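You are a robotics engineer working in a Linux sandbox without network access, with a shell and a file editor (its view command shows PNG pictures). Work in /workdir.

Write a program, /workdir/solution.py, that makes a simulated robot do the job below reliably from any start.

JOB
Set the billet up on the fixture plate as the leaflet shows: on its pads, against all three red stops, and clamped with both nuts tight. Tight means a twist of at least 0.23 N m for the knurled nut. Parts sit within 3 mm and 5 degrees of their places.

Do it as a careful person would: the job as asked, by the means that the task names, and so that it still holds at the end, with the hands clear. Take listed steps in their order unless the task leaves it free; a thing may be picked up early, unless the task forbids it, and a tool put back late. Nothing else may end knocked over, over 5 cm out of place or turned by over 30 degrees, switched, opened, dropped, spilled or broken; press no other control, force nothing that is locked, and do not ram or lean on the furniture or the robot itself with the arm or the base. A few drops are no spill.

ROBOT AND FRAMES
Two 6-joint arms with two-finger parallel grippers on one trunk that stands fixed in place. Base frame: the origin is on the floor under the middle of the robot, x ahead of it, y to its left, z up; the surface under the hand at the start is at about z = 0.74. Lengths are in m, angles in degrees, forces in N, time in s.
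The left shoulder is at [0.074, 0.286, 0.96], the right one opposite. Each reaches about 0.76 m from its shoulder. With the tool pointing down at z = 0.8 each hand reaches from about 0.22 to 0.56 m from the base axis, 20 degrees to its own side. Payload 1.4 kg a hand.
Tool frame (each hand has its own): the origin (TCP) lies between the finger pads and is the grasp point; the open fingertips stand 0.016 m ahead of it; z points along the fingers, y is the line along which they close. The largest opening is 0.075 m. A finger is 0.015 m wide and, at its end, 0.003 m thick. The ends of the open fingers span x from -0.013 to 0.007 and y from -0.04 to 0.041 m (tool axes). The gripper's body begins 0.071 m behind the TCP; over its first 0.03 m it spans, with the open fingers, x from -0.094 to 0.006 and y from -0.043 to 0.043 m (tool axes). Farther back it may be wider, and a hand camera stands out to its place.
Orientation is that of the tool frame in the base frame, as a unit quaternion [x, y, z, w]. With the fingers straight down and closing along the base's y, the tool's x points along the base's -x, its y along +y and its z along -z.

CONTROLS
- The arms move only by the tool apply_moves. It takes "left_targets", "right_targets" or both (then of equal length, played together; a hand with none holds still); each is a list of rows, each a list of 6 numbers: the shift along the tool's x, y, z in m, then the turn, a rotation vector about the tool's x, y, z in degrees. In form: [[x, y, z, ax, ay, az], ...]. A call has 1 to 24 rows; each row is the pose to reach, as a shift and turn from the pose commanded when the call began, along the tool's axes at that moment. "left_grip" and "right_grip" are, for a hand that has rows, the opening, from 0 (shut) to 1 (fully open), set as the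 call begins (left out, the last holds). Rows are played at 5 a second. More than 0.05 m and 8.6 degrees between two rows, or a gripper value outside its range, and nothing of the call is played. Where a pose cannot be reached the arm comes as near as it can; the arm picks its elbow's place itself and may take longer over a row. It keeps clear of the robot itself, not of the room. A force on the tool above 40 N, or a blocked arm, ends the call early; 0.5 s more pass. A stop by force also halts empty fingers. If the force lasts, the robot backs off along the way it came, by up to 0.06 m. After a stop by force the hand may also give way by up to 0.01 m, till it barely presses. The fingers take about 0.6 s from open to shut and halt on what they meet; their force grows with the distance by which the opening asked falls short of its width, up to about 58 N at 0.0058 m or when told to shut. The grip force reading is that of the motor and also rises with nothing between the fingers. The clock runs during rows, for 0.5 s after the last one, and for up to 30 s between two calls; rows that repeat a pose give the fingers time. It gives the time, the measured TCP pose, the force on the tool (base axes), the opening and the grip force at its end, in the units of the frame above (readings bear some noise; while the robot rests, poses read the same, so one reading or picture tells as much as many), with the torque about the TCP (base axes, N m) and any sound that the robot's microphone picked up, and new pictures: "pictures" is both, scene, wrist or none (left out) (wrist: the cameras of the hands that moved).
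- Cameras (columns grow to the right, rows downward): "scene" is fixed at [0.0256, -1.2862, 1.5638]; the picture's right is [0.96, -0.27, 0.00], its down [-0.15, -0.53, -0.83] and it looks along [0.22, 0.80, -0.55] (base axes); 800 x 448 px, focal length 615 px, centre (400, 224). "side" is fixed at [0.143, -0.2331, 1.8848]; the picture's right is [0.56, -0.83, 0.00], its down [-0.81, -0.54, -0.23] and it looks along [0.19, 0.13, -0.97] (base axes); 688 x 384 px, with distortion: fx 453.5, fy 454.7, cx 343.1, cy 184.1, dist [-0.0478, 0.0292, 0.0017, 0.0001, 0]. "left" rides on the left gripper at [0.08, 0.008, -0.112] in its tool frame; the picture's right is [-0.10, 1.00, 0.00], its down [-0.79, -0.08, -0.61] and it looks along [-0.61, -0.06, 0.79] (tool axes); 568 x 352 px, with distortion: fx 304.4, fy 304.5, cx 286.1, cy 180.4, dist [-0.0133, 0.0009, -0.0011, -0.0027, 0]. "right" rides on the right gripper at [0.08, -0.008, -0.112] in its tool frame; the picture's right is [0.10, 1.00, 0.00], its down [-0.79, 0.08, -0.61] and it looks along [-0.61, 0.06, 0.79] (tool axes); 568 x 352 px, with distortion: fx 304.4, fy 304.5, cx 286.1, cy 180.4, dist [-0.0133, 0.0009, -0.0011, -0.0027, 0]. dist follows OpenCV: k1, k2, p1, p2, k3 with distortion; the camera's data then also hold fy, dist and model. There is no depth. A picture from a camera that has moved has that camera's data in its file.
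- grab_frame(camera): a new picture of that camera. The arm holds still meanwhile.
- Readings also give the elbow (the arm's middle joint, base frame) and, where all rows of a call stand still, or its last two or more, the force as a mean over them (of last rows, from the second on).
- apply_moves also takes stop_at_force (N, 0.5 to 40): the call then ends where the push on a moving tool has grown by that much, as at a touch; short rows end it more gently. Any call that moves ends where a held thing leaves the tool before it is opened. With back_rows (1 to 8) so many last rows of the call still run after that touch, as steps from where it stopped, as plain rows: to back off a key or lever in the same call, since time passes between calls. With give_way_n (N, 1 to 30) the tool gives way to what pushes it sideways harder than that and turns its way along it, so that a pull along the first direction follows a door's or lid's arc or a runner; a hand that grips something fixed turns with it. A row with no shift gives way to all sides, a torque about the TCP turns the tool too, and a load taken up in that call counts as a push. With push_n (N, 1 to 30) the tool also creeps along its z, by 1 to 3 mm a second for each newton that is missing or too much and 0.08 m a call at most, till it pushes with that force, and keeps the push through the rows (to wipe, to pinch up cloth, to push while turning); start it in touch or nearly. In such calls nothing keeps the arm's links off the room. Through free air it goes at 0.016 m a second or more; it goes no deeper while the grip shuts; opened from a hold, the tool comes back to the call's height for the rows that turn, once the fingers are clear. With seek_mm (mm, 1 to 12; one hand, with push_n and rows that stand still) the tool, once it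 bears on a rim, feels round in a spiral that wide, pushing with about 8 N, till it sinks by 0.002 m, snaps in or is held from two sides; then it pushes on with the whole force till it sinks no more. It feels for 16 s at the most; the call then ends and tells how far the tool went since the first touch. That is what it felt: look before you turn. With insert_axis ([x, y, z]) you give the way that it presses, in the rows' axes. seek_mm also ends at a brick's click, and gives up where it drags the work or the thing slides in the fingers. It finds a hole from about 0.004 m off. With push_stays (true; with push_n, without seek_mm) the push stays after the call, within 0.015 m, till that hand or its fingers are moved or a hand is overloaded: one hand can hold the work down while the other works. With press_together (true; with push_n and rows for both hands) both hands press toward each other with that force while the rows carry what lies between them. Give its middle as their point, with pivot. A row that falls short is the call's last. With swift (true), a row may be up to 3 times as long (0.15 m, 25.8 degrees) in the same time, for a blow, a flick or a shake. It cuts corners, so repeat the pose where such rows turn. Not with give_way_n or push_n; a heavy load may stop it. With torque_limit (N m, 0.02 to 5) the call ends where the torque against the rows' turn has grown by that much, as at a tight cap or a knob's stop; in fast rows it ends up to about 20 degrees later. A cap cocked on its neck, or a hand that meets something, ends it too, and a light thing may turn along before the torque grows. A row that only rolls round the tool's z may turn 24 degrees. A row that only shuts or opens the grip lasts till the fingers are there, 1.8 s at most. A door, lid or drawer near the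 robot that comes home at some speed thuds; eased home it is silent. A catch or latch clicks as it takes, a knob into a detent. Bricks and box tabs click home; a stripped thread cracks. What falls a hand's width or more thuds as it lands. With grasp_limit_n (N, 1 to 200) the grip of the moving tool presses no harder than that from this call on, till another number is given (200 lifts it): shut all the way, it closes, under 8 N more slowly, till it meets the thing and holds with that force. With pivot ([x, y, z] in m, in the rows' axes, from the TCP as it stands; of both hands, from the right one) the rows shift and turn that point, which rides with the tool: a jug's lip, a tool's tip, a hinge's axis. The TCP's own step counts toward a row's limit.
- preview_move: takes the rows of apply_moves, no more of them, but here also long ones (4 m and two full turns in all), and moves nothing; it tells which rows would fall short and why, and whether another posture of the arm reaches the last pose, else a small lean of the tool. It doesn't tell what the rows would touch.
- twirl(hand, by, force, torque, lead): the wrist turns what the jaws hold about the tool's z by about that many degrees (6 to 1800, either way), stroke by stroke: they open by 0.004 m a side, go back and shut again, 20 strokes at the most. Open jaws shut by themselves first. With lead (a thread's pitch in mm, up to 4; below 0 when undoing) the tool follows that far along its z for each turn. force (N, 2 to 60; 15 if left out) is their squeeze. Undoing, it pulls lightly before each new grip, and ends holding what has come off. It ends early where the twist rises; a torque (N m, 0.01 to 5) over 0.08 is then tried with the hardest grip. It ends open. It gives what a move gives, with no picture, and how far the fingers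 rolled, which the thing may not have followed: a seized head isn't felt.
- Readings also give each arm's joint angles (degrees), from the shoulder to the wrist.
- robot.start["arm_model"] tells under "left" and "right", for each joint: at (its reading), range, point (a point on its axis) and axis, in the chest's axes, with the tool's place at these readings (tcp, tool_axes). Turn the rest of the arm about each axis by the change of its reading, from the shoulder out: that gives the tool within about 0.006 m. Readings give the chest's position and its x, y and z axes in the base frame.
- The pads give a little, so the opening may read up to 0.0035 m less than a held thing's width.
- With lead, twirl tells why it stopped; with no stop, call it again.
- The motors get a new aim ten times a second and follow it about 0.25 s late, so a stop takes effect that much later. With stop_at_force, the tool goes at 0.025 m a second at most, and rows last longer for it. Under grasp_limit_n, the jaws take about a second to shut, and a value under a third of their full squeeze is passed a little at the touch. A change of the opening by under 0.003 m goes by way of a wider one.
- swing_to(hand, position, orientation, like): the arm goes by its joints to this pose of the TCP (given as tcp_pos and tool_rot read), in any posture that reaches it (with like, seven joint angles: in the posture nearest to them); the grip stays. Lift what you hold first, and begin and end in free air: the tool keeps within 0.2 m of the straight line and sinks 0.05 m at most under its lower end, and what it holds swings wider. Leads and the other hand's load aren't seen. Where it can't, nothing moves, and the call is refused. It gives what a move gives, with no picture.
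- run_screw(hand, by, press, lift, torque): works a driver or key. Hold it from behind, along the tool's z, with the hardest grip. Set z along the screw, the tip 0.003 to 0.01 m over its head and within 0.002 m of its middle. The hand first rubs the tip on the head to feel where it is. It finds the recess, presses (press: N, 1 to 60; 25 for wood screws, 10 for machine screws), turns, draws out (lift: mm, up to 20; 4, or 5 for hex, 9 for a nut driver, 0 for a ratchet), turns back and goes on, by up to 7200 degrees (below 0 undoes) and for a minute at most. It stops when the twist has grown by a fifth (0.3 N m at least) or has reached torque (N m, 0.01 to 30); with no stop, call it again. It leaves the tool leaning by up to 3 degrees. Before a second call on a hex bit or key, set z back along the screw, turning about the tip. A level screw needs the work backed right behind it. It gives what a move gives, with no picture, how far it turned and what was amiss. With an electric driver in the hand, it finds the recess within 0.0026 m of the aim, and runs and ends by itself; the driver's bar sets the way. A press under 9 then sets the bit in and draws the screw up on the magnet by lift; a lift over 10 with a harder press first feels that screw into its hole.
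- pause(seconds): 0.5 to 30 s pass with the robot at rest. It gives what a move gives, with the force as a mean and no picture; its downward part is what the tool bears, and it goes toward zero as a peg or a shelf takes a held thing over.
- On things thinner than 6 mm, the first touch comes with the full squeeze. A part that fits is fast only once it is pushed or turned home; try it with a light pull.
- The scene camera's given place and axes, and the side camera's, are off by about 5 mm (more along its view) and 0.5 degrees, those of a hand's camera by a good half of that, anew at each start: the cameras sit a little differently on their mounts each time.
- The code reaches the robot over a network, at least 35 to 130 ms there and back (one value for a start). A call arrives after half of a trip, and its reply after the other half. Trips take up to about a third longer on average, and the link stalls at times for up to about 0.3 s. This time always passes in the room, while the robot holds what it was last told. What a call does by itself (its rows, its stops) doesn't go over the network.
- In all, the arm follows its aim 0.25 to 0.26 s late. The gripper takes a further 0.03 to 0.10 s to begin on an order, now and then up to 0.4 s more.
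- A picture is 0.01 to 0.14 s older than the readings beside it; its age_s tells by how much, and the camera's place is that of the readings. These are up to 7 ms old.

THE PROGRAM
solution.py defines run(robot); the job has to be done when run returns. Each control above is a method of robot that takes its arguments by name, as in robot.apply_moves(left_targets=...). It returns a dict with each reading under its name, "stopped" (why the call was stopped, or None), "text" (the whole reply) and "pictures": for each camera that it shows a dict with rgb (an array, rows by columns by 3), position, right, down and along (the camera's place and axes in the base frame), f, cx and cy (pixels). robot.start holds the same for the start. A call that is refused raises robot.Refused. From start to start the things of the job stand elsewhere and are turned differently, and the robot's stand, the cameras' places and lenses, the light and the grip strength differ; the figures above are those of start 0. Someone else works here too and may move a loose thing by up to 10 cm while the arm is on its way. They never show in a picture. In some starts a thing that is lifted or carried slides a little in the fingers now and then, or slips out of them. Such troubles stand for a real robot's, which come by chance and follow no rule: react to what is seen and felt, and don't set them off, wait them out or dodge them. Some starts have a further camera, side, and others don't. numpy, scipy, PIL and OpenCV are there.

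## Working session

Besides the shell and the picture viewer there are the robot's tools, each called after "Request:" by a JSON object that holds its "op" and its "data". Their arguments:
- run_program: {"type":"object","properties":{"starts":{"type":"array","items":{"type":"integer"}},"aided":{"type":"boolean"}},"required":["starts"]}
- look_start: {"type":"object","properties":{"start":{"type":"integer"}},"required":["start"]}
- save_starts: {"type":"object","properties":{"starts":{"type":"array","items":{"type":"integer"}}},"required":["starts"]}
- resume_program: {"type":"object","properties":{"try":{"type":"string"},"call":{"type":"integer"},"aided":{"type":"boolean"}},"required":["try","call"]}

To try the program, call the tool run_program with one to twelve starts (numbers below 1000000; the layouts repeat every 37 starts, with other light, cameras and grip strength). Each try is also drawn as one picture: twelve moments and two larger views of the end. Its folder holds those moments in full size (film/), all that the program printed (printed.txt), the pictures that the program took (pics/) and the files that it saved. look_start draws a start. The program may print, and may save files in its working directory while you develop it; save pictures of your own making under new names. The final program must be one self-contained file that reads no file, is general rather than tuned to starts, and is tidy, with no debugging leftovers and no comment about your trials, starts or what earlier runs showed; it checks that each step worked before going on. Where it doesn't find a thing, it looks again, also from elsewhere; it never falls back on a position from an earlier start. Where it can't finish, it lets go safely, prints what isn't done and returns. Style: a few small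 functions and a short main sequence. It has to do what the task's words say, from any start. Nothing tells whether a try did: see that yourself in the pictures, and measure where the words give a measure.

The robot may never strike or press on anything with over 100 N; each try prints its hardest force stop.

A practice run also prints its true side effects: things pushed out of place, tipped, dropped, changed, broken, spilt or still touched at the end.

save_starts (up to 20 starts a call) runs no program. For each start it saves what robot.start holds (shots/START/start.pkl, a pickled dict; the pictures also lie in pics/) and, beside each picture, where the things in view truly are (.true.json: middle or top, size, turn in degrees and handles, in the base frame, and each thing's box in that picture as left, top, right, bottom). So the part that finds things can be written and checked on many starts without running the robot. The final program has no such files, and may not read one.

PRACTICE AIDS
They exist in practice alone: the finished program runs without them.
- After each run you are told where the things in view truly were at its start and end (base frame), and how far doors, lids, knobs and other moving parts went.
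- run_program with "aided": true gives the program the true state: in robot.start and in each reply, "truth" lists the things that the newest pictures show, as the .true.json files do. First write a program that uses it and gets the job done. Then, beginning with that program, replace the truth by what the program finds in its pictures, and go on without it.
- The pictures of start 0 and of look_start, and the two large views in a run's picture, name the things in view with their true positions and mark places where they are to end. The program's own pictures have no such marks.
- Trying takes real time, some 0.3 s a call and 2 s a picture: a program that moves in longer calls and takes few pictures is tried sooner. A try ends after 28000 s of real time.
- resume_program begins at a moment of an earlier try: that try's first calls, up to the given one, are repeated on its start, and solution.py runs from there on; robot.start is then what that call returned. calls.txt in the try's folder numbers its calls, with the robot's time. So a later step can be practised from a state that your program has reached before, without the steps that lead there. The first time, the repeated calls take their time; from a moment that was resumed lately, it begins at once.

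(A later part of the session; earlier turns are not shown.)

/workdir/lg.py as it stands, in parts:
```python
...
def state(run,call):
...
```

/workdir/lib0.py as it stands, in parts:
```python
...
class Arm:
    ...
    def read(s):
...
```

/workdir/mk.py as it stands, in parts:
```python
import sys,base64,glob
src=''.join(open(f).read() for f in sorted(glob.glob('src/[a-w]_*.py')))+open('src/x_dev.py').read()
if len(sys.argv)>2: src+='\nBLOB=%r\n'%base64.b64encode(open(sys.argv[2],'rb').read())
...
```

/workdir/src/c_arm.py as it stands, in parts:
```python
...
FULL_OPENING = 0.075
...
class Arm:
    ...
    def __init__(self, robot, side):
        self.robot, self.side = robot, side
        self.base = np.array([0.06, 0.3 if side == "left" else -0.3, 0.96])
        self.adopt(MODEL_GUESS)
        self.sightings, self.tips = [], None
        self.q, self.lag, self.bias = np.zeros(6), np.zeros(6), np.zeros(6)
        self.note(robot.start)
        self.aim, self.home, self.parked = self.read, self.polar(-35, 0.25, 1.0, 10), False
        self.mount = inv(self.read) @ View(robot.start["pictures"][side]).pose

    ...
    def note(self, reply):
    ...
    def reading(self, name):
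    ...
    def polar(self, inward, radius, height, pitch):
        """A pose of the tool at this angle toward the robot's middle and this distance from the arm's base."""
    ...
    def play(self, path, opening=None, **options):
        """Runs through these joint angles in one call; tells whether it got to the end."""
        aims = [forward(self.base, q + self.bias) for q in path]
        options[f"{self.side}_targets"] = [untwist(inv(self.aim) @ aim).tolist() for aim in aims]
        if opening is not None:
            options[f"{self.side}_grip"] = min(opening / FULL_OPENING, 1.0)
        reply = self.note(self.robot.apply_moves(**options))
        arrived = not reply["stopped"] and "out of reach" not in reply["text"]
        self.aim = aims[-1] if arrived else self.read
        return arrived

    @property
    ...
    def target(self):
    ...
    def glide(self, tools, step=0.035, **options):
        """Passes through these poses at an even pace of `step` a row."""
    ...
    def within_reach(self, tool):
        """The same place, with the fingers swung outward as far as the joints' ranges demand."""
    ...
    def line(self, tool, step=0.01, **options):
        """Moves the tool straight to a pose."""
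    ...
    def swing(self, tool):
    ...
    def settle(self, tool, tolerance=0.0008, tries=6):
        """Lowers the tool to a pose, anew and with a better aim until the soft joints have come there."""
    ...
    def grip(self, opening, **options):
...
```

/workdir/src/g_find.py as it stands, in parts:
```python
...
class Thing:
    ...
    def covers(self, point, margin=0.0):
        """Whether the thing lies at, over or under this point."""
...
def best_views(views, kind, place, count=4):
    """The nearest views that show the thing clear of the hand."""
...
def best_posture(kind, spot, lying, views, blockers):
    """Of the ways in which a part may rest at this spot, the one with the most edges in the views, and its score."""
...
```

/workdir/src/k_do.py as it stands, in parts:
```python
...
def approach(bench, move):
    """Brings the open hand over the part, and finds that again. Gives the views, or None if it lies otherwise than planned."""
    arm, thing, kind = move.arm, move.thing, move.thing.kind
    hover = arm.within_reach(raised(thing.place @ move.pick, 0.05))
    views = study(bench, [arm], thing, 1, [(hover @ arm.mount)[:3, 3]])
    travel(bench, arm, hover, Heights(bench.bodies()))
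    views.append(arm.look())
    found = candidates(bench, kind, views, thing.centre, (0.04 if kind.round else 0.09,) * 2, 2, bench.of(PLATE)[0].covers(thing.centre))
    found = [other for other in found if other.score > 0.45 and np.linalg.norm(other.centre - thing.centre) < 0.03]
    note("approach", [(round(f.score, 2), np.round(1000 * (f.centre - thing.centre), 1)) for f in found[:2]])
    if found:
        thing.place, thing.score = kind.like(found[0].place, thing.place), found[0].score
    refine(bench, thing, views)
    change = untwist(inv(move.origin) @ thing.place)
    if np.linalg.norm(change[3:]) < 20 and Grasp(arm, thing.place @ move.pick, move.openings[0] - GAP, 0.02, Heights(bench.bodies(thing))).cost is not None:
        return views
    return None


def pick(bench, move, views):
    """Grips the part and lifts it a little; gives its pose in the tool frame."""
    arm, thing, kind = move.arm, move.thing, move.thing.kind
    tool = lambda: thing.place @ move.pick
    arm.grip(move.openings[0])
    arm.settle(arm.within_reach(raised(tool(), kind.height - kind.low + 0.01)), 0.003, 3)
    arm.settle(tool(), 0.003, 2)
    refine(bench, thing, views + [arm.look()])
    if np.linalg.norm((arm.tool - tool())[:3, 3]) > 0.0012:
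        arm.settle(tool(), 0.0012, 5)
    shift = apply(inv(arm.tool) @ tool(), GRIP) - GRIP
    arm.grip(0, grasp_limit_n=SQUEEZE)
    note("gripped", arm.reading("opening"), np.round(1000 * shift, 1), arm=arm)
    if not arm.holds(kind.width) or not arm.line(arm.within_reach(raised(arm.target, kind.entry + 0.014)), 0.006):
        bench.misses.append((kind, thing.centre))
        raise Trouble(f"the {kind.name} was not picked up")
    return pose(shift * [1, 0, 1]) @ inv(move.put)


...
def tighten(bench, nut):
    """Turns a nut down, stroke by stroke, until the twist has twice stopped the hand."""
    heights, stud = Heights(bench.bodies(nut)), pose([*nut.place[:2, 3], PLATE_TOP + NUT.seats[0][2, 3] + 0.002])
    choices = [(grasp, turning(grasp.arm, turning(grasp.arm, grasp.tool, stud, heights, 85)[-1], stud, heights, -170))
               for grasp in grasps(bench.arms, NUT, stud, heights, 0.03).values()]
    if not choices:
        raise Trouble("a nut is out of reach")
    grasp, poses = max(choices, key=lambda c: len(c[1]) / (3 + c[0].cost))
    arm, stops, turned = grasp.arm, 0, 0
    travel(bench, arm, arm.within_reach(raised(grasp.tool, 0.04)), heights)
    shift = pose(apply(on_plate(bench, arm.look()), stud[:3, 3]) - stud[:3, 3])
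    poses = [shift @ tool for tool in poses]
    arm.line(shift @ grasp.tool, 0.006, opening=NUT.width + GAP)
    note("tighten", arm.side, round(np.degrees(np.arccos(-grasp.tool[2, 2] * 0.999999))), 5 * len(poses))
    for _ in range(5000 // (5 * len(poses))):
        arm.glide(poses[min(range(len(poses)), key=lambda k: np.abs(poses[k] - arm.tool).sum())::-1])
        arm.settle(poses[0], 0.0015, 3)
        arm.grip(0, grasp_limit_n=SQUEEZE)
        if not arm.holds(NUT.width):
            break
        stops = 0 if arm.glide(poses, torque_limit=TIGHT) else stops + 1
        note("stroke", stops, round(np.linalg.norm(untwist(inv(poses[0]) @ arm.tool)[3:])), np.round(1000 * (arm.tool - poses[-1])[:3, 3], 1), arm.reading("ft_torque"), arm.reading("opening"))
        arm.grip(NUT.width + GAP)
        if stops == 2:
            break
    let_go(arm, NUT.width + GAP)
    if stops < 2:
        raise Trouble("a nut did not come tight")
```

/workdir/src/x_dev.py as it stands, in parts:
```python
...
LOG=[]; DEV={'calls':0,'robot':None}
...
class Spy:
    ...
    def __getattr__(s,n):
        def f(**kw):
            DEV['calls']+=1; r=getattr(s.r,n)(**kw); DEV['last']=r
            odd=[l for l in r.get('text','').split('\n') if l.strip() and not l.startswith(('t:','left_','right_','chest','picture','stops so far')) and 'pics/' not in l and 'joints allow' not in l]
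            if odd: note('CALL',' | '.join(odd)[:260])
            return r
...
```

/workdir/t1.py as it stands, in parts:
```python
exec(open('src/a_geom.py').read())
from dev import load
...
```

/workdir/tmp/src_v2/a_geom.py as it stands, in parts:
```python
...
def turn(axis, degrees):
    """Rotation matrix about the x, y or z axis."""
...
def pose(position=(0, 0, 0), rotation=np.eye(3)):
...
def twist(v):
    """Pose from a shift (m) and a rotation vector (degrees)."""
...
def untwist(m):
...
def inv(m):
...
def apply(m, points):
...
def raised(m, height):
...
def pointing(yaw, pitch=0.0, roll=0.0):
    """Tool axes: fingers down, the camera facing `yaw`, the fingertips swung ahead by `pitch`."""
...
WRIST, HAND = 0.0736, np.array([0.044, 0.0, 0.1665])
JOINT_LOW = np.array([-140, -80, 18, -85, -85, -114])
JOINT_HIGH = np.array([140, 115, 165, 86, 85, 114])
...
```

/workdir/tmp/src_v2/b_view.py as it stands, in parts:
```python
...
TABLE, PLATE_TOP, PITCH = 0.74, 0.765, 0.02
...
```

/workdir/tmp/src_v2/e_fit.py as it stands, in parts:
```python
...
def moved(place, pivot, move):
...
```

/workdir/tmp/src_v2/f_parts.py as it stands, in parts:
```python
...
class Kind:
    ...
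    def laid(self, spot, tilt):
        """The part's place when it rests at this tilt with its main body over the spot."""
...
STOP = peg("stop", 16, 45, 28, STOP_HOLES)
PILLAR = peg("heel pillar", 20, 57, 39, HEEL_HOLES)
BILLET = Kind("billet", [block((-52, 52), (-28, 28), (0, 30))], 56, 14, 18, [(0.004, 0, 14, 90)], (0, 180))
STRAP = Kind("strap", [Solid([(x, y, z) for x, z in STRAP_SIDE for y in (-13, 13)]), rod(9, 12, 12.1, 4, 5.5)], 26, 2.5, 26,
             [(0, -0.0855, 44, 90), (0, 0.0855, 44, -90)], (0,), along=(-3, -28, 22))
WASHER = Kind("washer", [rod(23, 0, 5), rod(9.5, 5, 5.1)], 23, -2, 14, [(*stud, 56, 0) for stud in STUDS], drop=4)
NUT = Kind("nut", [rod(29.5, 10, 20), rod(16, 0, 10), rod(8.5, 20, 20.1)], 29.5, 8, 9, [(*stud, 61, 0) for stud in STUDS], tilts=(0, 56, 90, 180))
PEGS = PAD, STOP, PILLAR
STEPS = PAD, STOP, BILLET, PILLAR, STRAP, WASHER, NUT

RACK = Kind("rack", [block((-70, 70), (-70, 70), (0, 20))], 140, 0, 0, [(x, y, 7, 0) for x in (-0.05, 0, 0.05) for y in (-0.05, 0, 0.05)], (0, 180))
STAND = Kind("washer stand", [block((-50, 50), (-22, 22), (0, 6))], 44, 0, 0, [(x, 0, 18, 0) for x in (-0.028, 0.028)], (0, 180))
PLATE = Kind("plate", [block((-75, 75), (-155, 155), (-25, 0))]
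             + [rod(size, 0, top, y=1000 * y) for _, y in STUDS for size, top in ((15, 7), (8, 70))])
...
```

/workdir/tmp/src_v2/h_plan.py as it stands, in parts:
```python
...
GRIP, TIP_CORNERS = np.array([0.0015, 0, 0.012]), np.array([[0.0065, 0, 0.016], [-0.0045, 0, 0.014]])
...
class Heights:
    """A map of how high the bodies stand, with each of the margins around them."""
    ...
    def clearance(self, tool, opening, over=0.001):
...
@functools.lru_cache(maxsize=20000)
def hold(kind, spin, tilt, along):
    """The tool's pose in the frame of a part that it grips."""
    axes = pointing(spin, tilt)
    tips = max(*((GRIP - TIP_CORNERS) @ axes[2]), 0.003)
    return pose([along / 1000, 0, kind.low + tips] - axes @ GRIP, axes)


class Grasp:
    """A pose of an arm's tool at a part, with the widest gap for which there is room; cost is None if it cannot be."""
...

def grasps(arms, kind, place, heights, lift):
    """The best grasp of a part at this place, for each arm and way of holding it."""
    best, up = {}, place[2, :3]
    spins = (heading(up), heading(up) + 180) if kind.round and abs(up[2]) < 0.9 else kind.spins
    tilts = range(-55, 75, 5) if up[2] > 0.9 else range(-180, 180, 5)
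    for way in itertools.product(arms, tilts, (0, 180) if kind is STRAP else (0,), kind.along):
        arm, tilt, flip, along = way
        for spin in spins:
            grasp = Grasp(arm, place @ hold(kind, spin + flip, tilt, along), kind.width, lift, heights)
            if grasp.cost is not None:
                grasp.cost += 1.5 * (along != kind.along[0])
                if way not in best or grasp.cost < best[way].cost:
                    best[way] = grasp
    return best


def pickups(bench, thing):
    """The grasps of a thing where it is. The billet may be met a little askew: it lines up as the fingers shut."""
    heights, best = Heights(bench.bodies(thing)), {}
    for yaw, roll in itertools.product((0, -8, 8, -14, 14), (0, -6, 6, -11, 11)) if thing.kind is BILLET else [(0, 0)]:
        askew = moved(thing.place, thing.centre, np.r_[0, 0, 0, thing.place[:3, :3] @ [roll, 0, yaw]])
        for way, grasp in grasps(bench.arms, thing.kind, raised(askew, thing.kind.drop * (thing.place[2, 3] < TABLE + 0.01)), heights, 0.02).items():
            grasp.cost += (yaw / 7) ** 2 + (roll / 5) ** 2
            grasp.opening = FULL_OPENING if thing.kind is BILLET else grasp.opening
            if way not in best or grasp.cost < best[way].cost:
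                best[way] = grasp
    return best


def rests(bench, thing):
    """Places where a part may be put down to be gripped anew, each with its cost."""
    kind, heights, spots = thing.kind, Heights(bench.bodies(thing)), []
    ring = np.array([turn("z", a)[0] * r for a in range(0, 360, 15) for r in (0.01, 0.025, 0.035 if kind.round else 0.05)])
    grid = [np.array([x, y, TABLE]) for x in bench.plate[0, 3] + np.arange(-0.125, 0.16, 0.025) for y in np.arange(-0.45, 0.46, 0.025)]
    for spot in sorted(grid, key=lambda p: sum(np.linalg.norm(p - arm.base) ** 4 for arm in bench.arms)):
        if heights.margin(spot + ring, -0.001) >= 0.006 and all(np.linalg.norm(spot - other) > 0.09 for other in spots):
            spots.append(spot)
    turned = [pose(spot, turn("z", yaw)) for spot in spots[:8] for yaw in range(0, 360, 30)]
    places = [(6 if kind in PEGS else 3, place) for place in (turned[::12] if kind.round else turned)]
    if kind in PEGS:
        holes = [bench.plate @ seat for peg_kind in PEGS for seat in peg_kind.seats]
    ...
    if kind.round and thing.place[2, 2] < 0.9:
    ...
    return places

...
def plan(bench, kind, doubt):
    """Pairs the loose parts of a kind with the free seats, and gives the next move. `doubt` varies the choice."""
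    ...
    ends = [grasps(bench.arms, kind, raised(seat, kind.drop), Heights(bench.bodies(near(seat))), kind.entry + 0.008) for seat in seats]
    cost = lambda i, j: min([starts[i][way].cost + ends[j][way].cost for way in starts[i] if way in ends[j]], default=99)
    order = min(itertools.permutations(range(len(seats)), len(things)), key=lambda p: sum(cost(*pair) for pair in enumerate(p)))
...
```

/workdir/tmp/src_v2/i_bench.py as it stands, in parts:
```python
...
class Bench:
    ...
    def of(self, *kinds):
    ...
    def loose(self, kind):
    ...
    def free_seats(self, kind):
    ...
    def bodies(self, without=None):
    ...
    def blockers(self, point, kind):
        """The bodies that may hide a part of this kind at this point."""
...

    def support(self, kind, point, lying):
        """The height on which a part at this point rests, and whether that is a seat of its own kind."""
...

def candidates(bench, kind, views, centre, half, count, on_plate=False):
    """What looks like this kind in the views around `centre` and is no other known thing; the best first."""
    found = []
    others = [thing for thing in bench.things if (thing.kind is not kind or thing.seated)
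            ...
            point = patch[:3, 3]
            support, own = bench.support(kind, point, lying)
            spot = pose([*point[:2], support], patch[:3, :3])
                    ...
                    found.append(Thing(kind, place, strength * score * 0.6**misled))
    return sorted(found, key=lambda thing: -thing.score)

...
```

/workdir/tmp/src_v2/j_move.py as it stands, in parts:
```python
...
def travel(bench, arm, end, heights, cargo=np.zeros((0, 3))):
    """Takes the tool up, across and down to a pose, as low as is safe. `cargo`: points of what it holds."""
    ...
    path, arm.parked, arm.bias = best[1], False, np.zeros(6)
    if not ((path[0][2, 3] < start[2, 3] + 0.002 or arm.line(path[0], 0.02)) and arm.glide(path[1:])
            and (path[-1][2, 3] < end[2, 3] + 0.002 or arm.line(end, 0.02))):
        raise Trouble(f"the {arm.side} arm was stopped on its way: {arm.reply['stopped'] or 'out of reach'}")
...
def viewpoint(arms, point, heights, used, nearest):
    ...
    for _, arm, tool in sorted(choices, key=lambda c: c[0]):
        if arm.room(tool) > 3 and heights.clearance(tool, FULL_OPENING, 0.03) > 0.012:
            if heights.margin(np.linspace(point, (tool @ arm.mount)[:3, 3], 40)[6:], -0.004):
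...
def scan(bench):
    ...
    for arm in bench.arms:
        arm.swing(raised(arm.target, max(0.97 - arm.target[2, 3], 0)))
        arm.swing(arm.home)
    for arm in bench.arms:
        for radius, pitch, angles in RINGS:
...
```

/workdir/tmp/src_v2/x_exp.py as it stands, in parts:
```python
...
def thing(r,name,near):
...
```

```bash
cd /workdir; python - <<'EOF'
def sub(f,a,b,n=1):
    s=open(f).read(); assert s.count(a)>=1,(f,a); open(f,'w').write(s.replace(a,b))
sub('src/a_geom.py','[-140, -80, 18, -85','[-140, -80, 29, -85')
# resync
sub('src/c_arm.py','''        self.aim, self.home, self.parked = self.read, self.polar(-35, 0.25, 1.0, 10), False
''','''        self.aim, self.home = self.read, self.polar(-35, 0.25, 1.0, 10)
        self.parked, self.astray = False, True
''')
sub('src/c_arm.py','''        self.aim = aims[-1] if arrived else self.read
        return arrived
''','''        self.aim, self.astray = (aims[-1], self.astray) if arrived else (self.read, True)
        return arrived

    def regain_aim(self):
        """After a stop the commanded pose is known only roughly: this sets it anew, in free air."""
        if self.astray:
            reply = self.note(self.robot.swing_to(hand=self.side, position=self.aim[:3, 3].tolist(), like=self.reading("joint angles"),
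                                                  orientation=Rotation.from_matrix(self.aim[:3, :3]).as_quat().tolist()))
            self.astray = bool(reply["stopped"])
        return not self.astray
''')
sub('src/j_move.py','''    if not ((path[0][2, 3] < start[2, 3] + 0.002 or arm.line(path[0], 0.02)) and arm.glide(path[1:])
''','''    if not ((path[0][2, 3] < start[2, 3] + 0.002 or arm.line(path[0], 0.02)) and arm.regain_aim() and arm.glide(path[1:])
''')
sub('src/j_move.py','''        arm.swing(raised(arm.target, max(0.97 - arm.target[2, 3], 0)))
''','''        arm.swing(raised(arm.target, max(0.97 - arm.target[2, 3], 0)))
        arm.regain_aim()
''')
sub('src/j_move.py','''heights.clearance(tool, FULL_OPENING, 0.03) > 0.012:''','''all(heights.clearance(tool, opening, 0.03) > 0.012 for opening in (FULL_OPENING, 0.04, 0)):''')
sub('src/k_do.py','''    travel(bench, arm, hover, Heights(bench.bodies()))
''','''    arm.grip(move.openings[0])
    travel(bench, arm, hover, Heights(bench.bodies()))
''')
sub('src/k_do.py','''    arm.grip(move.openings[0])
    arm.settle(arm.within''','''    arm.settle(arm.within''')
sub('src/k_do.py','''    travel(bench, arm, arm.within_reach(raised(grasp.tool, 0.04)), heights)
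''','''    travel(bench, arm, arm.within_reach(raised(grasp.tool, 0.04)), heights)
''')
# supports
s=open('src/i_bench.py').read()
a=s.index('    def support('); b=s.index('\n\ndef candidates')
s=s[:a]+'''    def supports(self, kind, point, lying):
        """The heights on which a part at this point may rest, and whether it is in a seat of its own kind."""
        seats = [(seat, 0.012 if kind in (STRAP, BILLET) else 0.005, True) for seat in self.free_seats(kind) if kind in STEPS]
        seats += [(self.plate @ seat, 0.005, False) for other in PEGS if kind in PEGS for seat in other.seats]
        for seat, reach, own in seats:
            if not lying and np.linalg.norm(seat[:2, 3] - point[:2]) < reach:
                return [seat[2, 3]], own
        under = [thing for thing in self.of(PLATE, RACK, STAND, BILLET) if thing.covers(point, -0.002) and kind in STEPS and thing.kind is not kind]
        top = max([PLATE_TOP if thing.kind is PLATE else thing.place[2, 3] + thing.kind.height for thing in under], default=TABLE)
        for holder in self.of(RACK if kind in PEGS else STAND if kind is WASHER else None):
            if not lying and holder.covers(point, 0.014):
                return [(holder.place @ holder.kind.seats[0])[2, 3], top], False
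        return [top], False
'''+s[b:]
a=s.index('            support, own = bench.support'); b=s.index('    return sorted(found')
s=s[:a]+'''            supports, own = bench.supports(kind, point, lying)
            if not (own and on_plate) and any(thing.covers(point, 0.003) for thing in others):
                continue
            for spot in (pose([*point[:2], z], patch[:3, :3]) for z in supports if abs(z - level) < 0.012):
                if seeing := best_views(views, kind, kind.laid(spot, 90 * lying)):
                    place, score = best_posture(kind, spot, lying, seeing, bench.blockers(point, kind) * kind.round)
                    misled = sum(other is kind and np.linalg.norm(where[:2] - point[:2]) < 0.012 for other, where in bench.misses)
                    found.append(Thing(kind, place, strength * score * 0.6**misled))
'''+s[b:]
open('src/i_bench.py','w').write(s)
sub('src/f_parts.py',"[(x, y, 7, 0) for x in (-0.05, 0, 0.05) for y in (-0.05, 0, 0.05)]","[(0, 0, 7, 0)]")
sub('src/f_parts.py',"[(x, 0, 18, 0) for x in (-0.028, 0.028)]","[(0, 0, 18, 0)]")
sub('src/f_parts.py',"[(0.004, 0, 14, 90)], (0, 180))","[(0.004, 0, 14, 90)], (0, 180), along=(0, -35, 35))")
# plan
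sub('src/h_plan.py','''def hold(kind, spin, tilt, along):''','''def hold(kind, spin, tilt, flip, along):''')
sub('src/h_plan.py','''    axes = pointing(spin, tilt)
''','''    axes = pointing(spin + flip, tilt)
''')
sub('src/h_plan.py','''    return pose([along / 1000, 0, kind.low + tips] - axes @ GRIP, axes)''','''    return pose(turn("z", spin) @ [along / 1000, 0, kind.low + tips] - axes @ GRIP, axes)''')
sub('src/h_plan.py','''    for way in itertools.product(arms, tilts, (0, 180) if kind is STRAP else (0,), kind.along):
        arm, tilt, flip, along = way
        for spin in spins:
            grasp = Grasp(arm, place @ hold(kind, spin + flip, tilt, along), kind.width, lift, heights)
''','''    for way in itertools.product(arms, tilts, (0, 180) if kind is STRAP else (0,), kind.along):
        arm, tilt, flip, along = way
        for spin in spins:
            grasp = Grasp(arm, place @ hold(kind, spin, tilt, flip, along), kind.width, lift, heights)
''')
s=open('src/h_plan.py').read()
a=s.index('def pickups'); b=s.index('def rests')
s=s[:a]+'''def pickups(bench, thing):
    """The grasps of a thing where it is. The billet may be met a little high or askew: it lines up as the fingers shut."""
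    kind, heights, best = thing.kind, Heights(bench.bodies(thing)), {}
    skews = itertools.product((0, -8, 8, -15, 15, -22, 22), (0, -6, 6, -12, 12), (0, 0.007)) if kind is BILLET else [(0, 0, 0)]
    for extra, yaw, roll, rise in sorted(((yaw / 7) ** 2 + (roll / 5) ** 2 + 500 * rise, yaw, roll, rise) for yaw, roll, rise in skews if not (roll and rise)):
        if min((grasp.cost for grasp in best.values()), default=np.inf) < extra - 4:
            break
        place = raised(thing.place, rise + kind.drop * (bench.supports(kind, thing.centre, True)[0][0] > thing.place[2, 3] - 0.005))
        for way, grasp in grasps(bench.arms, kind, place, heights, 0.02, twist([0, 0, 0, roll, 0, yaw])).items():
            grasp.cost += extra
            if way not in best or grasp.cost < best[way].cost:
                best[way] = grasp
    return best


'''+s[b:]
s=s.replace('''def grasps(arms, kind, place, heights, lift):''','''def grasps(arms, kind, place, heights, lift, skew=(0, 0, 0)):''')
s=s.replace("twist([0, 0, 0, roll, 0, yaw])).items()","(roll, 0, yaw)).items()")
s=s.replace('''            grasp = Grasp(arm, place @ hold(kind, spin, tilt, flip, along), kind.width, lift, heights)
''','''            tool = hold(kind, spin, tilt, flip, along)
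            tool = moved(tool, apply(tool, GRIP), np.r_[0, 0, 0, skew]) if any(skew) else tool
            grasp = Grasp(arm, place @ tool, kind.width + 0.01 * any(skew), lift, heights)
''')
s=s.replace('''    cost = lambda i, j: min(''','''    ends = [{way: grasp for way, grasp in ways.items() if kind is not BILLET or way[3] == 0} for ways in ends]
    cost = lambda i, j: min(''')
open('src/h_plan.py','w').write(s)
EOF
cat > tmp/x.py <<'EOF'
exec(open('lg.py').read())
for r,c in(('025_start23',392),('025_start28',408),('025_start31',338),('025_start2',290),('025_start13',290),('025_start17',300)):
    B=state(r,c); t0=time.time()
    for t in B.loose(STOP): t.seated=True
    try:
        m=plan(B,BILLET,0); print(r,untwist(inv(m.put)@m.pick)*[1e3,1e3,1e3,1,1,1],m.openings,round(time.time()-t0,1))
        if abs(m.place[2,3]-TABLE)<.001: m.thing.place=m.place; plan(B,BILLET,0)
    except Trouble as e: print(r,e)
B=state('025_start23',392)
for K in (PILLAR,STRAP,WASHER,NUT): plan(B,K,0)
EOF
python - < tmp/x.py
```

```text
plan billet left (45, 0, -35) 16.2 27.8 [[0.39, 0.08, 0.74], [0.0, 0.0, 1.0]]
025_start23 [-64.77   1.92  54.87 116.67   0.   116.67] (0.075, 0.07200000000000001) 7.4
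plan billet right (10, 0, 0) 0.5 3.4 direct
plan billet right (40, 0, -35) 21.3 32.5 [[0.4, -0.22, 0.74], [0.0, 0.0, 1.0]]
025_start28 [ -62.7    -4.5    53.24 -101.02  -16.72 -120.39] (0.075, 0.07200000000000001) 7.1
plan billet right (25, 0, 0) 1.3 3.7 direct
plan billet right (40, 0, -35) 5.3 16.1 [[0.4, 0.13, 0.74], [0.0, 0.0, 1.0]]
025_start31 [ -63.68   -0.     53.43 -115.7    -0.   -137.89] (0.07200000000000001, 0.07200000000000001) 5.4
plan billet right (25, 0, 0) 1.2 3.6 direct
plan billet right (20, 0, 0) 5.5 7.6 direct
025_start2 [ -4.93   1.6    1.88  58.75  -9.02 161.41] (0.075, 0.07200000000000001) 1.4
plan billet right (20, 0, 0) 0.8 2.6 direct
025_start13 [-0. -0.  0.  0.  0.  0.] (0.07200000000000001, 0.07200000000000001) 0.8
plan billet right (25, 0, 0) 2.2 4.6 direct
025_start17 [  -6.73   -0.      3.14  -76.07   -0.   -163.14] (0.07200000000000001, 0.07200000000000001) 1.0
plan heel pillar right (0, 0, 0) 0.1 0.5 direct
plan strap right (5, 0, -3) 0.2 1.2 direct
plan washer right (25, 0, 0) 1.4 2.7 direct
plan nut right (5, 0, 0) 0.9 1.2 direct
```

```bash
cd /workdir; python - <<'EOF'
def sub(f,a,b,n=1):
    s=open(f).read(); assert s.count(a)>=1,(f,a); open(f,'w').write(s.replace(a,b))
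s=open('src/h_plan.py').read()
a=s.index('def pickups'); b=s.index('def rests')
s=s[:a]+'''def pickups(bench, thing):
    """The grasps of a thing where it is, if need be a little high. The billet may be met askew: it lines up as the fingers shut."""
    kind, heights, best = thing.kind, Heights(bench.bodies(thing)), {}
    yaws, rolls = ((0, -8, 8, -15, 15, -22, 22), (0, -6, 6, -12, 12)) if kind is BILLET else ((0,), (0,))
    variants = itertools.product(yaws, rolls, {0, 0.007 if kind is BILLET else kind.drop})
    for extra, yaw, roll, rise in sorted(((yaw / 7) ** 2 + (roll / 5) ** 2 + 500 * rise, yaw, roll, rise) for yaw, roll, rise in variants):
        if not (roll and rise) and extra < min((grasp.cost for grasp in best.values()), default=np.inf) + 4:
            for way, grasp in grasps(bench.arms, kind, raised(thing.place, rise), heights, 0.02, (roll, 0, yaw)).items():
                grasp.cost += extra
                if way not in best or grasp.cost < best[way].cost:
                    best[way] = grasp
    return best


'''+s[b:]
open('src/h_plan.py','w').write(s)
s=open('src/x_dev.py').read()
s=s.replace("DEV['last']=r\n","DEV['last']=r\n            LOG.append(dict(call=DEV['calls'],fn=n,raw={k:v for k,v in r.items() if k.startswith(('left_','right_'))},rows=[len(kw.get(h+'_targets',())) for h in('left','right')]))\n")
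open('src/x_dev.py','w').write(s)
EOF
python - < tmp/x.py | head -4; python mk.py tmp/r1.py
```

```text
plan billet left (45, 0, -35) 16.2 27.8 [[0.39, 0.08, 0.74], [0.0, 0.0, 1.0]]
025_start23 [-64.77   1.92  54.87 116.67   0.   116.67] (0.075, 0.07200000000000001) 6.5
plan billet right (10, 0, 0) 0.5 3.4 direct
plan billet right (40, 0, -35) 21.3 32.5 [[0.4, -0.22, 0.74], [0.0, 0.0, 1.0]]
```

Request:
{"op": "run_program", "data": {"starts": [23,28,31,2,26,27,33,35,8], "aided": true}}

```text
start 23: the program ran to its end; ended at 800 s after 385 calls; force stops 0; side effects: none; picture: runs/026_start23/film.png
truly, at the start (base frame, m): rest pad middle [0.43, 0.289, 0.753], turned 137.0 degrees; rest pad middle [0.399, 0.236, 0.753], turned -58.0 degrees; rest pad middle [0.381, 0.184, 0.753], turned 17.0 degrees; stop pin middle [0.401, 0.119, 0.762], turned 83.0 degrees; stop pin middle [0.425, -0.161, 0.762], turned 2.0 degrees; stop pin middle [0.502, 0.08, 0.762], turned -156.0 degrees; heel pillar middle [0.762, 0.086, 0.769], turned 72.0 degrees; heel pillar middle [0.387, -0.104, 0.769], turned -116.0 degrees; flat billet middle [0.651, -0.076, 0.755], turned -53.0 degrees; strap clamp middle [0.521, -0.439, 0.746], turned 145.0 degrees; clamp washer middle [0.664, -0.236, 0.76], turned -109.0 degrees; strap clamp middle [0.416, -0.381, 0.746], turned 115.0 degrees; clamp washer middle [0.645, -0.289, 0.76], turned -109.0 degrees; knurled nut middle [0.53, -0.281, 0.75], turned 162.0 degrees; knurled nut middle [0.515, -0.358, 0.75], turned -31.0 degrees; locator rack middle [0.54, 0.19, 0.75], turned -90.0 degrees
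truly, at the end (base frame, m): rest pad middle [0.52, -0.14, 0.765], turned 91.0 degrees; rest pad middle [0.54, -0.06, 0.765], turned -89.0 degrees; rest pad middle [0.5, -0.06, 0.765], turned 2.0 degrees; stop pin middle [0.56, -0.14, 0.774], turned 53.0 degrees; stop pin middle [0.52, -0.04, 0.774], turned -118.0 degrees; stop pin middle [0.56, -0.08, 0.774], turned -172.0 degrees; heel pillar middle [0.762, 0.086, 0.769], turned 72.0 degrees; heel pillar middle [0.387, -0.104, 0.769], turned -116.0 degrees; flat billet middle [0.7, -0.088, 0.755], turned -49.0 degrees; strap clamp middle [0.521, -0.439, 0.746], turned 145.0 degrees; clamp washer middle [0.664, -0.236, 0.76], turned -109.0 degrees; strap clamp middle [0.416, -0.381, 0.746], turned 115.0 degrees; clamp washer middle [0.645, -0.289, 0.76], turned -109.0 degrees; knurled nut middle [0.53, -0.281, 0.75], turned 162.0 degrees; knurled nut middle [0.515, -0.358, 0.75], turned -31.0 degrees; washer stand middle [0.655, -0.262, 0.751], turned -109.0 degrees
a billet is not in its place
385 572 78

start 28: the program ran to its end; ended at 1069 s after 549 calls; force stops 0; side effects: none; picture: runs/026_start28/film.png
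truly, at the start (base frame, m): rest pad middle [0.526, 0.267, 0.753], turned -166.0 degrees; rest pad middle [0.571, 0.215, 0.76], turned 104.0 degrees; rest pad middle [0.505, 0.177, 0.753], turned 37.0 degrees; stop pin middle [0.458, 0.39, 0.762], turned -151.0 degrees; stop pin middle [0.406, 0.045, 0.762], turned -36.0 degrees; stop pin middle [0.424, 0.204, 0.762], turned -78.0 degrees; heel pillar middle [0.468, 0.206, 0.769], turned -4.0 degrees; heel pillar middle [0.436, 0.105, 0.769], turned -177.0 degrees; flat billet middle [0.674, -0.026, 0.755], turned 78.0 degrees; strap clamp middle [0.384, -0.335, 0.746], turned 115.0 degrees; clamp washer middle [0.697, -0.302, 0.76], turned -126.0 degrees; strap clamp middle [0.506, -0.383, 0.746], turned -57.0 degrees; clamp washer middle [0.664, -0.347, 0.76], turned -126.0 degrees; knurled nut middle [0.516, -0.275, 0.75], turned -136.0 degrees; knurled nut middle [0.627, -0.431, 0.75], turned 112.0 degrees
truly, at the end (base frame, m): rest pad middle [0.5, -0.01, 0.765], turned 108.0 degrees; rest pad middle [0.52, -0.09, 0.765], turned 44.0 degrees; rest pad middle [0.54, -0.01, 0.765], turned -22.0 degrees; stop pin middle [0.52, 0.01, 0.774], turned 105.0 degrees; stop pin middle [0.56, -0.09, 0.774], turned -66.0 degrees; stop pin middle [0.56, -0.03, 0.774], turned -93.0 degrees; heel pillar middle [0.468, 0.206, 0.769], turned -4.0 degrees; heel pillar middle [0.436, 0.105, 0.769], turned -177.0 degrees; flat billet middle [0.697, -0.017, 0.755], turned 53.0 degrees; strap clamp middle [0.384, -0.335, 0.746], turned 115.0 degrees; clamp washer middle [0.697, -0.302, 0.76], turned -126.0 degrees; strap clamp middle [0.506, -0.383, 0.746], turned -57.0 degrees; clamp washer middle [0.664, -0.347, 0.76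], turned -126.0 degrees; knurled nut middle [0.516, -0.275, 0.75], turned -136.0 degrees; knurled nut middle [0.627, -0.431, 0.75], turned 112.0 degrees; locator rack middle [0.647, 0.209, 0.75], turned -107.0 degrees
a billet is not in its place
549 716 106

start 31: the program ran to its end; ended at 1996 s after 906 calls; force stops 0; side effects: none; picture: runs/026_start31/film.png
truly, at the start (base frame, m): rest pad middle [0.446, 0.358, 0.753], turned 160.0 degrees; rest pad middle [0.484, 0.264, 0.76], turned -74.0 degrees; rest pad middle [0.428, 0.204, 0.753], turned -72.0 degrees; stop pin middle [0.657, 0.092, 0.762], turned -91.0 degrees; stop pin middle [0.629, 0.145, 0.762], turned 24.0 degrees; stop pin middle [0.393, 0.124, 0.762], turned -98.0 degrees; heel pillar middle [0.485, 0.11, 0.769], turned -99.0 degrees; heel pillar middle [0.4, 0.414, 0.769], turned -75.0 degrees; flat billet middle [0.684, -0.111, 0.755], turned -10.0 degrees; strap clamp middle [0.428, -0.2, 0.746], turned -76.0 degrees; clamp washer middle [0.653, -0.305, 0.76], turned -110.0 degrees; strap clamp middle [0.473, -0.416, 0.746], turned -97.0 degrees; clamp washer middle [0.633, -0.358, 0.76], turned -110.0 degrees; knurled nut middle [0.567, -0.244, 0.75], turned -54.0 degrees; knurled nut middle [0.558, -0.303, 0.75], turned -32.0 degrees; locator rack middle [0.559, 0.256, 0.75], turned -85.0 degrees
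truly, at the end (base frame, m): rest pad middle [0.5, -0.01, 0.764], turned -4.0 degrees; rest pad middle [0.54, -0.01, 0.764], turned -44.0 degrees; rest pad middle [0.52, -0.09, 0.764], turned -117.0 degrees; stop pin middle [0.56, -0.03, 0.774], turned -107.0 degrees; stop pin middle [0.52, 0.01, 0.774], turned -46.0 degrees; stop pin middle [0.561, -0.09, 0.774], turned -133.0 degrees; heel pillar middle [0.52, -0.17, 0.78], turned -78.0 degrees; heel pillar middle [0.52, 0.069, 0.78], turned -14.0 degrees; flat billet middle [0.525, -0.049, 0.793], turned 91.0 degrees; strap clamp middle [0.521, -0.134, 0.814], turned -90.0 degrees; clamp washer middle [0.521, 0.03, 0.822], turned -81.0 degrees; strap clamp middle [0.52, 0.036, 0.814], turned 91.0 degrees; clamp washer middle [0.52, -0.131, 0.822], turned -94.0 degrees; knurled nut middle [0.52, 0.03, 0.835], turned -120.0 degrees; knurled nut middle [0.52, -0.13, 0.835], turned 14.0 degrees; locator rack middle [0.559, 0.256, 0.75], turned -85.0 degrees
done
906 1236 83

start 2: the program ran to its end; ended at 1851 s after 875 calls; force stops 0; side effects: none; picture: runs/026_start2/film.png
truly, at the start (base frame, m): rest pad middle [0.39, 0.355, 0.753], turned 75.0 degrees; rest pad middle [0.449, 0.186, 0.76], turned -13.0 degrees; rest pad middle [0.426, 0.116, 0.753], turned 58.0 degrees; stop pin middle [0.366, 0.14, 0.762], turned 38.0 degrees; stop pin middle [0.371, 0.061, 0.762], turned -113.0 degrees; stop pin middle [0.663, 0.061, 0.762], turned 68.0 degrees; heel pillar middle [0.614, 0.066, 0.769], turned -94.0 degrees; heel pillar middle [0.378, 0.248, 0.769], turned 55.0 degrees; flat billet middle [0.605, -0.152, 0.755], turned 111.0 degrees; strap clamp middle [0.356,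 -0.319, 0.746], turned -112.0 degrees; clamp washer middle [0.579, -0.289, 0.76], turned -119.0 degrees; strap clamp middle [0.428, -0.456, 0.746], turned -21.0 degrees; clamp washer middle [0.552, -0.338, 0.76], turned -119.0 degrees; knurled nut middle [0.429, -0.337, 0.75], turned -11.0 degrees; knurled nut middle [0.707, -0.367, 0.75], turned 22.0 degrees; locator rack middle [0.503, 0.261, 0.75], turned -73.0 degrees
truly, at the end (base frame, m): rest pad middle [0.45, -0.01, 0.764], turned -30.0 degrees; rest pad middle [0.49, -0.01, 0.764], turned -43.0 degrees; rest pad middle [0.47, -0.09, 0.764], turned 58.0 degrees; stop pin middle [0.47, 0.011, 0.774], turned -27.0 degrees; stop pin middle [0.51, -0.09, 0.774], turned -173.0 degrees; stop pin middle [0.511, -0.03, 0.774], turned 98.0 degrees; heel pillar middle [0.47, 0.07, 0.779], turned -124.0 degrees; heel pillar middle [0.47, -0.17, 0.78], turned 41.0 degrees; flat billet middle [0.474, -0.049, 0.793], turned -92.0 degrees; strap clamp middle [0.47, -0.135, 0.814], turned -89.0 degrees; clamp washer middle [0.47, 0.03, 0.822], turned -74.0 degrees; strap clamp middle [0.471, 0.035, 0.814], turned 90.0 degrees; clamp washer middle [0.47, -0.13, 0.822], turned -104.0 degrees; knurled nut middle [0.47, -0.13, 0.835], turned 59.0 degrees; knurled nut middle [0.47, 0.03, 0.835], turned 50.0 degrees; locator rack middle [0.503, 0.261, 0.75], turned -73.0 degrees
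done
875 1129 69

start 26: the program ran to its end; ended at 441 s after 196 calls; force stops 0; side effects: none; picture: runs/026_start26/film.png
truly, at the start (base frame, m): rest pad middle [0.34, 0.248, 0.753], turned 92.0 degrees; rest pad middle [0.298, 0.168, 0.753], turned 85.0 degrees; rest pad middle [0.404, 0.061, 0.753], turned 49.0 degrees; stop pin middle [0.591, -0.051, 0.762], turned -27.0 degrees; stop pin middle [0.483, 0.32, 0.748], turned 167.0 degrees; stop pin middle [0.334, 0.007, 0.762], turned 111.0 degrees; heel pillar middle [0.571, 0.226, 0.769], turned 105.0 degrees; heel pillar middle [0.602, 0.03, 0.769], turned 153.0 degrees; flat billet middle [0.588, -0.164, 0.755], turned -67.0 degrees; strap clamp middle [0.306, -0.24, 0.746], turned 74.0 degrees; clamp washer middle [0.561, -0.273, 0.76], turned -77.0 degrees; strap clamp middle [0.333, -0.408, 0.746], turned 163.0 degrees; clamp washer middle [0.573, -0.328, 0.76], turned -77.0 degrees; knurled nut middle [0.47, -0.287, 0.75], turned -137.0 degrees; knurled nut middle [0.539, -0.444, 0.75], turned 51.0 degrees; locator rack middle [0.456, 0.218, 0.75], turned -98.0 degrees
truly, at the end (base frame, m): rest pad middle [0.44, -0.06, 0.765], turned 63.0 degrees; rest pad middle [0.4, -0.06, 0.765], turned 26.0 degrees; rest pad middle [0.404, 0.061, 0.753], turned 49.0 degrees; stop pin middle [0.591, -0.051, 0.762], turned -27.0 degrees; stop pin middle [0.483, 0.32, 0.748], turned 167.0 degrees; stop pin middle [0.334, 0.007, 0.762], turned 111.0 degrees; heel pillar middle [0.571, 0.226, 0.769], turned 105.0 degrees; heel pillar middle [0.602, 0.03, 0.769], turned 153.0 degrees; flat billet middle [0.588, -0.164, 0.755], turned -67.0 degrees; strap clamp middle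 [0.306, -0.24, 0.746], turned 74.0 degrees; clamp washer middle [0.561, -0.273, 0.76], turned -77.0 degrees; strap clamp middle [0.333, -0.408, 0.746], turned 163.0 degrees; clamp washer middle [0.573, -0.328, 0.76], turned -77.0 degrees; knurled nut middle [0.47, -0.287, 0.75], turned -137.0 degrees; knurled nut middle [0.539, -0.444, 0.75], turned 51.0 degrees; locator rack middle [0.456, 0.218, 0.75], turned -98.0 degrees
a pad is not in its place
196 376 72

start 27: the program ran to its end; ended at 1768 s after 819 calls; force stops 0; side effects: none; picture: runs/026_start27/film.png
truly, at the start (base frame, m): rest pad middle [0.338, 0.185, 0.753], turned 68.0 degrees; rest pad middle [0.44, 0.19, 0.761], turned -90.0 degrees; rest pad middle [0.327, 0.114, 0.753], turned -1.0 degrees; stop pin middle [0.471, 0.3, 0.762], turned -108.0 degrees; stop pin middle [0.366, 0.107, 0.762], turned -30.0 degrees; stop pin middle [0.699, -0.148, 0.762], turned 55.0 degrees; heel pillar middle [0.717, 0.109, 0.769], turned -80.0 degrees; heel pillar middle [0.535, 0.097, 0.769], turned 24.0 degrees; flat billet middle [0.618, -0.137, 0.755], turned -59.0 degrees; strap clamp middle [0.427, -0.379, 0.746], turned 15.0 degrees; clamp washer middle [0.659, -0.241, 0.76], turned -94.0 degrees; strap clamp middle [0.528, -0.506, 0.746], turned -165.0 degrees; clamp washer middle [0.654, -0.297, 0.76], turned -94.0 degrees; knurled nut middle [0.341, -0.312, 0.75], turned -32.0 degrees; knurled nut middle [0.581, -0.37, 0.75], turned -8.0 degrees; locator rack middle [0.49, 0.19, 0.75], turned -90.0 degrees
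truly, at the end (base frame, m): rest pad middle [0.49, -0.06, 0.764], turned 112.0 degrees; rest pad middle [0.45, -0.06, 0.764], turned 105.0 degrees; rest pad middle [0.47, -0.14, 0.764], turned -76.0 degrees; stop pin middle [0.47, -0.039, 0.774], turned 169.0 degrees; stop pin middle [0.51, -0.14, 0.774], turned -77.0 degrees; stop pin middle [0.511, -0.08, 0.774], turned 69.0 degrees; heel pillar middle [0.47, 0.02, 0.779], turned -110.0 degrees; heel pillar middle [0.47, -0.22, 0.779], turned 54.0 degrees; flat billet middle [0.475, -0.099, 0.793], turned 88.0 degrees; strap clamp middle [0.47, -0.013, 0.814], turned 90.0 degrees; clamp washer middle [0.471, -0.02, 0.822], turned -64.0 degrees; strap clamp middle [0.47, -0.187, 0.814], turned -91.0 degrees; clamp washer middle [0.469, -0.18, 0.822], turned -81.0 degrees; knurled nut middle [0.47, -0.18, 0.835], turned -15.0 degrees; knurled nut middle [0.47, -0.02, 0.835], turned 36.0 degrees; locator rack middle [0.49, 0.19, 0.75], turned -90.0 degrees
done
819 1086 70

start 33: the program ran to its end; ended at 1993 s after 918 calls; force stops 0; side effects: none; picture: runs/026_start33/film.png
truly, at the start (base frame, m): rest pad middle [0.427, 0.443, 0.753], turned 27.0 degrees; rest pad middle [0.296, 0.211, 0.753], turned -153.0 degrees; rest pad middle [0.542, 0.152, 0.753], turned 20.0 degrees; stop pin middle [0.532, 0.082, 0.748], turned 87.0 degrees; stop pin middle [0.587, 0.117, 0.762], turned 166.0 degrees; stop pin middle [0.568, 0.301, 0.762], turned -105.0 degrees; heel pillar middle [0.302, 0.312, 0.769], turned 114.0 degrees; heel pillar middle [0.588, 0.026, 0.769], turned 161.0 degrees; flat billet middle [0.564, -0.067, 0.755], turned 21.0 degrees; strap clamp middle [0.338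, -0.326, 0.746], turned 132.0 degrees; clamp washer middle [0.633, -0.183, 0.76], turned -87.0 degrees; strap clamp middle [0.426, -0.21, 0.746], turned -72.0 degrees; clamp washer middle [0.636, -0.239, 0.76], turned -87.0 degrees; knurled nut middle [0.517, -0.172, 0.75], turned -75.0 degrees; knurled nut middle [0.43, -0.295, 0.75], turned 55.0 degrees; locator rack middle [0.44, 0.29, 0.75], turned -90.0 degrees
truly, at the end (base frame, m): rest pad middle [0.4, 0.04, 0.764], turned -78.0 degrees; rest pad middle [0.44, 0.04, 0.764], turned -168.0 degrees; rest pad middle [0.42, -0.04, 0.764], turned -9.0 degrees; stop pin middle [0.46, 0.02, 0.774], turned -148.0 degrees; stop pin middle [0.461, -0.04, 0.774], turned 137.0 degrees; stop pin middle [0.42, 0.061, 0.774], turned -117.0 degrees; heel pillar middle [0.42, 0.12, 0.779], turned 159.0 degrees; heel pillar middle [0.42, -0.12, 0.78], turned 97.0 degrees; flat billet middle [0.425, 0.0, 0.793], turned 92.0 degrees; strap clamp middle [0.42, -0.085, 0.814], turned -91.0 degrees; clamp washer middle [0.421, 0.079, 0.822], turned -58.0 degrees; strap clamp middle [0.42, 0.087, 0.814], turned 90.0 degrees; clamp washer middle [0.42, -0.081, 0.822], turned -74.0 degrees; knurled nut middle [0.42, -0.08, 0.835], turned -4.0 degrees; knurled nut middle [0.42, 0.08, 0.835], turned 65.0 degrees; locator rack middle [0.44, 0.29, 0.75], turned -90.0 degrees
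done
918 1251 88

start 35: the program ran to its end; ended at 1790 s after 848 calls; force stops 0; side effects: none; picture: runs/026_start35/film.png
truly, at the start (base frame, m): rest pad middle [0.323, 0.383, 0.753], turned -176.0 degrees; rest pad middle [0.306, 0.106, 0.753], turned 169.0 degrees; rest pad middle [0.41, 0.166, 0.753], turned 30.0 degrees; stop pin middle [0.294, 0.22, 0.762], turned -70.0 degrees; stop pin middle [0.496, 0.195, 0.762], turned -16.0 degrees; stop pin middle [0.6, 0.219, 0.762], turned -167.0 degrees; heel pillar middle [0.542, 0.396, 0.769], turned -139.0 degrees; heel pillar middle [0.353, 0.27, 0.75], turned -93.0 degrees; flat billet middle [0.578, 0.063, 0.755], turned 93.0 degrees; strap clamp middle [0.312, -0.154, 0.746], turned 69.0 degrees; clamp washer middle [0.548, -0.326, 0.76], turned -122.0 degrees; strap clamp middle [0.384, -0.206, 0.746], turned 84.0 degrees; clamp washer middle [0.519, -0.374, 0.76], turned -122.0 degrees; knurled nut middle [0.476, -0.184, 0.75], turned -59.0 degrees; knurled nut middle [0.379, -0.288, 0.75], turned 17.0 degrees; locator rack middle [0.458, 0.295, 0.75], turned -92.0 degrees
truly, at the end (base frame, m): rest pad middle [0.4, 0.04, 0.764], turned 139.0 degrees; stop pin middle [0.42, 0.061, 0.774], turned -145.0 degrees; stop pin middle [0.46, 0.02, 0.774], turned -28.0 degrees; stop pin middle [0.46, -0.04, 0.774], turned 164.0 degrees; heel pillar middle [0.42, 0.12, 0.78], turned 131.0 degrees; heel pillar middle [0.42, -0.12, 0.779], turned 129.0 degrees; flat billet middle [0.424, 0.001, 0.793], turned 89.0 degrees; strap clamp middle [0.421, 0.085, 0.814], turned 90.0 degrees; clamp washer middle [0.42, 0.08, 0.822], turned -78.0 degrees; strap clamp middle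 [0.419, -0.087, 0.814], turned -89.0 degrees; clamp washer middle [0.419, -0.08, 0.822], turned -77.0 degrees; knurled nut middle [0.42, 0.08, 0.835], turned -91.0 degrees; knurled nut middle [0.42, -0.08, 0.835], turned 44.0 degrees; locator rack middle [0.458, 0.295, 0.75], turned -92.0 degrees; washer stand middle [0.531, -0.35, 0.751], turned -122.0 degrees
done
848 1121 80

start 8: the program ran to its end; ended at 843 s after 427 calls; force stops 0; side effects: none; picture: runs/026_start8/film.png
truly, at the start (base frame, m): rest pad middle [0.365, 0.377, 0.753], turned 100.0 degrees; rest pad middle [0.424, 0.237, 0.761], turned -99.0 degrees; rest pad middle [0.331, 0.122, 0.753], turned 170.0 degrees; stop pin middle [0.473, 0.353, 0.762], turned 160.0 degrees; stop pin middle [0.348, 0.191, 0.762], turned -7.0 degrees; stop pin middle [0.608, 0.076, 0.762], turned 42.0 degrees; heel pillar middle [0.295, 0.078, 0.769], turned -142.0 degrees; heel pillar middle [0.659, -0.056, 0.769], turned 160.0 degrees; flat billet middle [0.568, -0.003, 0.755], turned 149.0 degrees; strap clamp middle [0.305, -0.28, 0.746], turned -77.0 degrees; clamp washer middle [0.556, -0.338, 0.76], turned -73.0 degrees; strap clamp middle [0.392, -0.25, 0.746], turned 32.0 degrees; clamp washer middle [0.573, -0.392, 0.76], turned -73.0 degrees; knurled nut middle [0.549, -0.253, 0.75], turned -73.0 degrees; knurled nut middle [0.322, -0.403, 0.75], turned -50.0 degrees; locator rack middle [0.474, 0.229, 0.75], turned -99.0 degrees
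truly, at the end (base frame, m): rest pad middle [0.44, -0.01, 0.765], turned 54.0 degrees; rest pad middle [0.4, -0.01, 0.765], turned -158.0 degrees; stop pin middle [0.461, -0.03, 0.774], turned 116.0 degrees; stop pin middle [0.42, 0.011, 0.774], turned -64.0 degrees; stop pin middle [0.461, -0.09, 0.774], turned 27.0 degrees; heel pillar middle [0.42, -0.17, 0.78], turned 113.0 degrees; heel pillar middle [0.659, -0.056, 0.769], turned 160.0 degrees; flat billet middle [0.425, -0.049, 0.793], turned 89.0 degrees; strap clamp middle [0.305, -0.28, 0.746], turned -77.0 degrees; clamp washer middle [0.556, -0.338, 0.76], turned -73.0 degrees; strap clamp middle [0.392, -0.25, 0.746], turned 32.0 degrees; clamp washer middle [0.573, -0.392, 0.76], turned -73.0 degrees; knurled nut middle [0.549, -0.253, 0.75], turned -73.0 degrees; knurled nut middle [0.322, -0.403, 0.75], turned -50.0 degrees; locator rack middle [0.473, 0.229, 0.75], turned -99.0 degrees; calculator middle [0.93, 0.55, 0.75], turned -108.0 degrees
a heel pillar is not in its place
427 592 81
```

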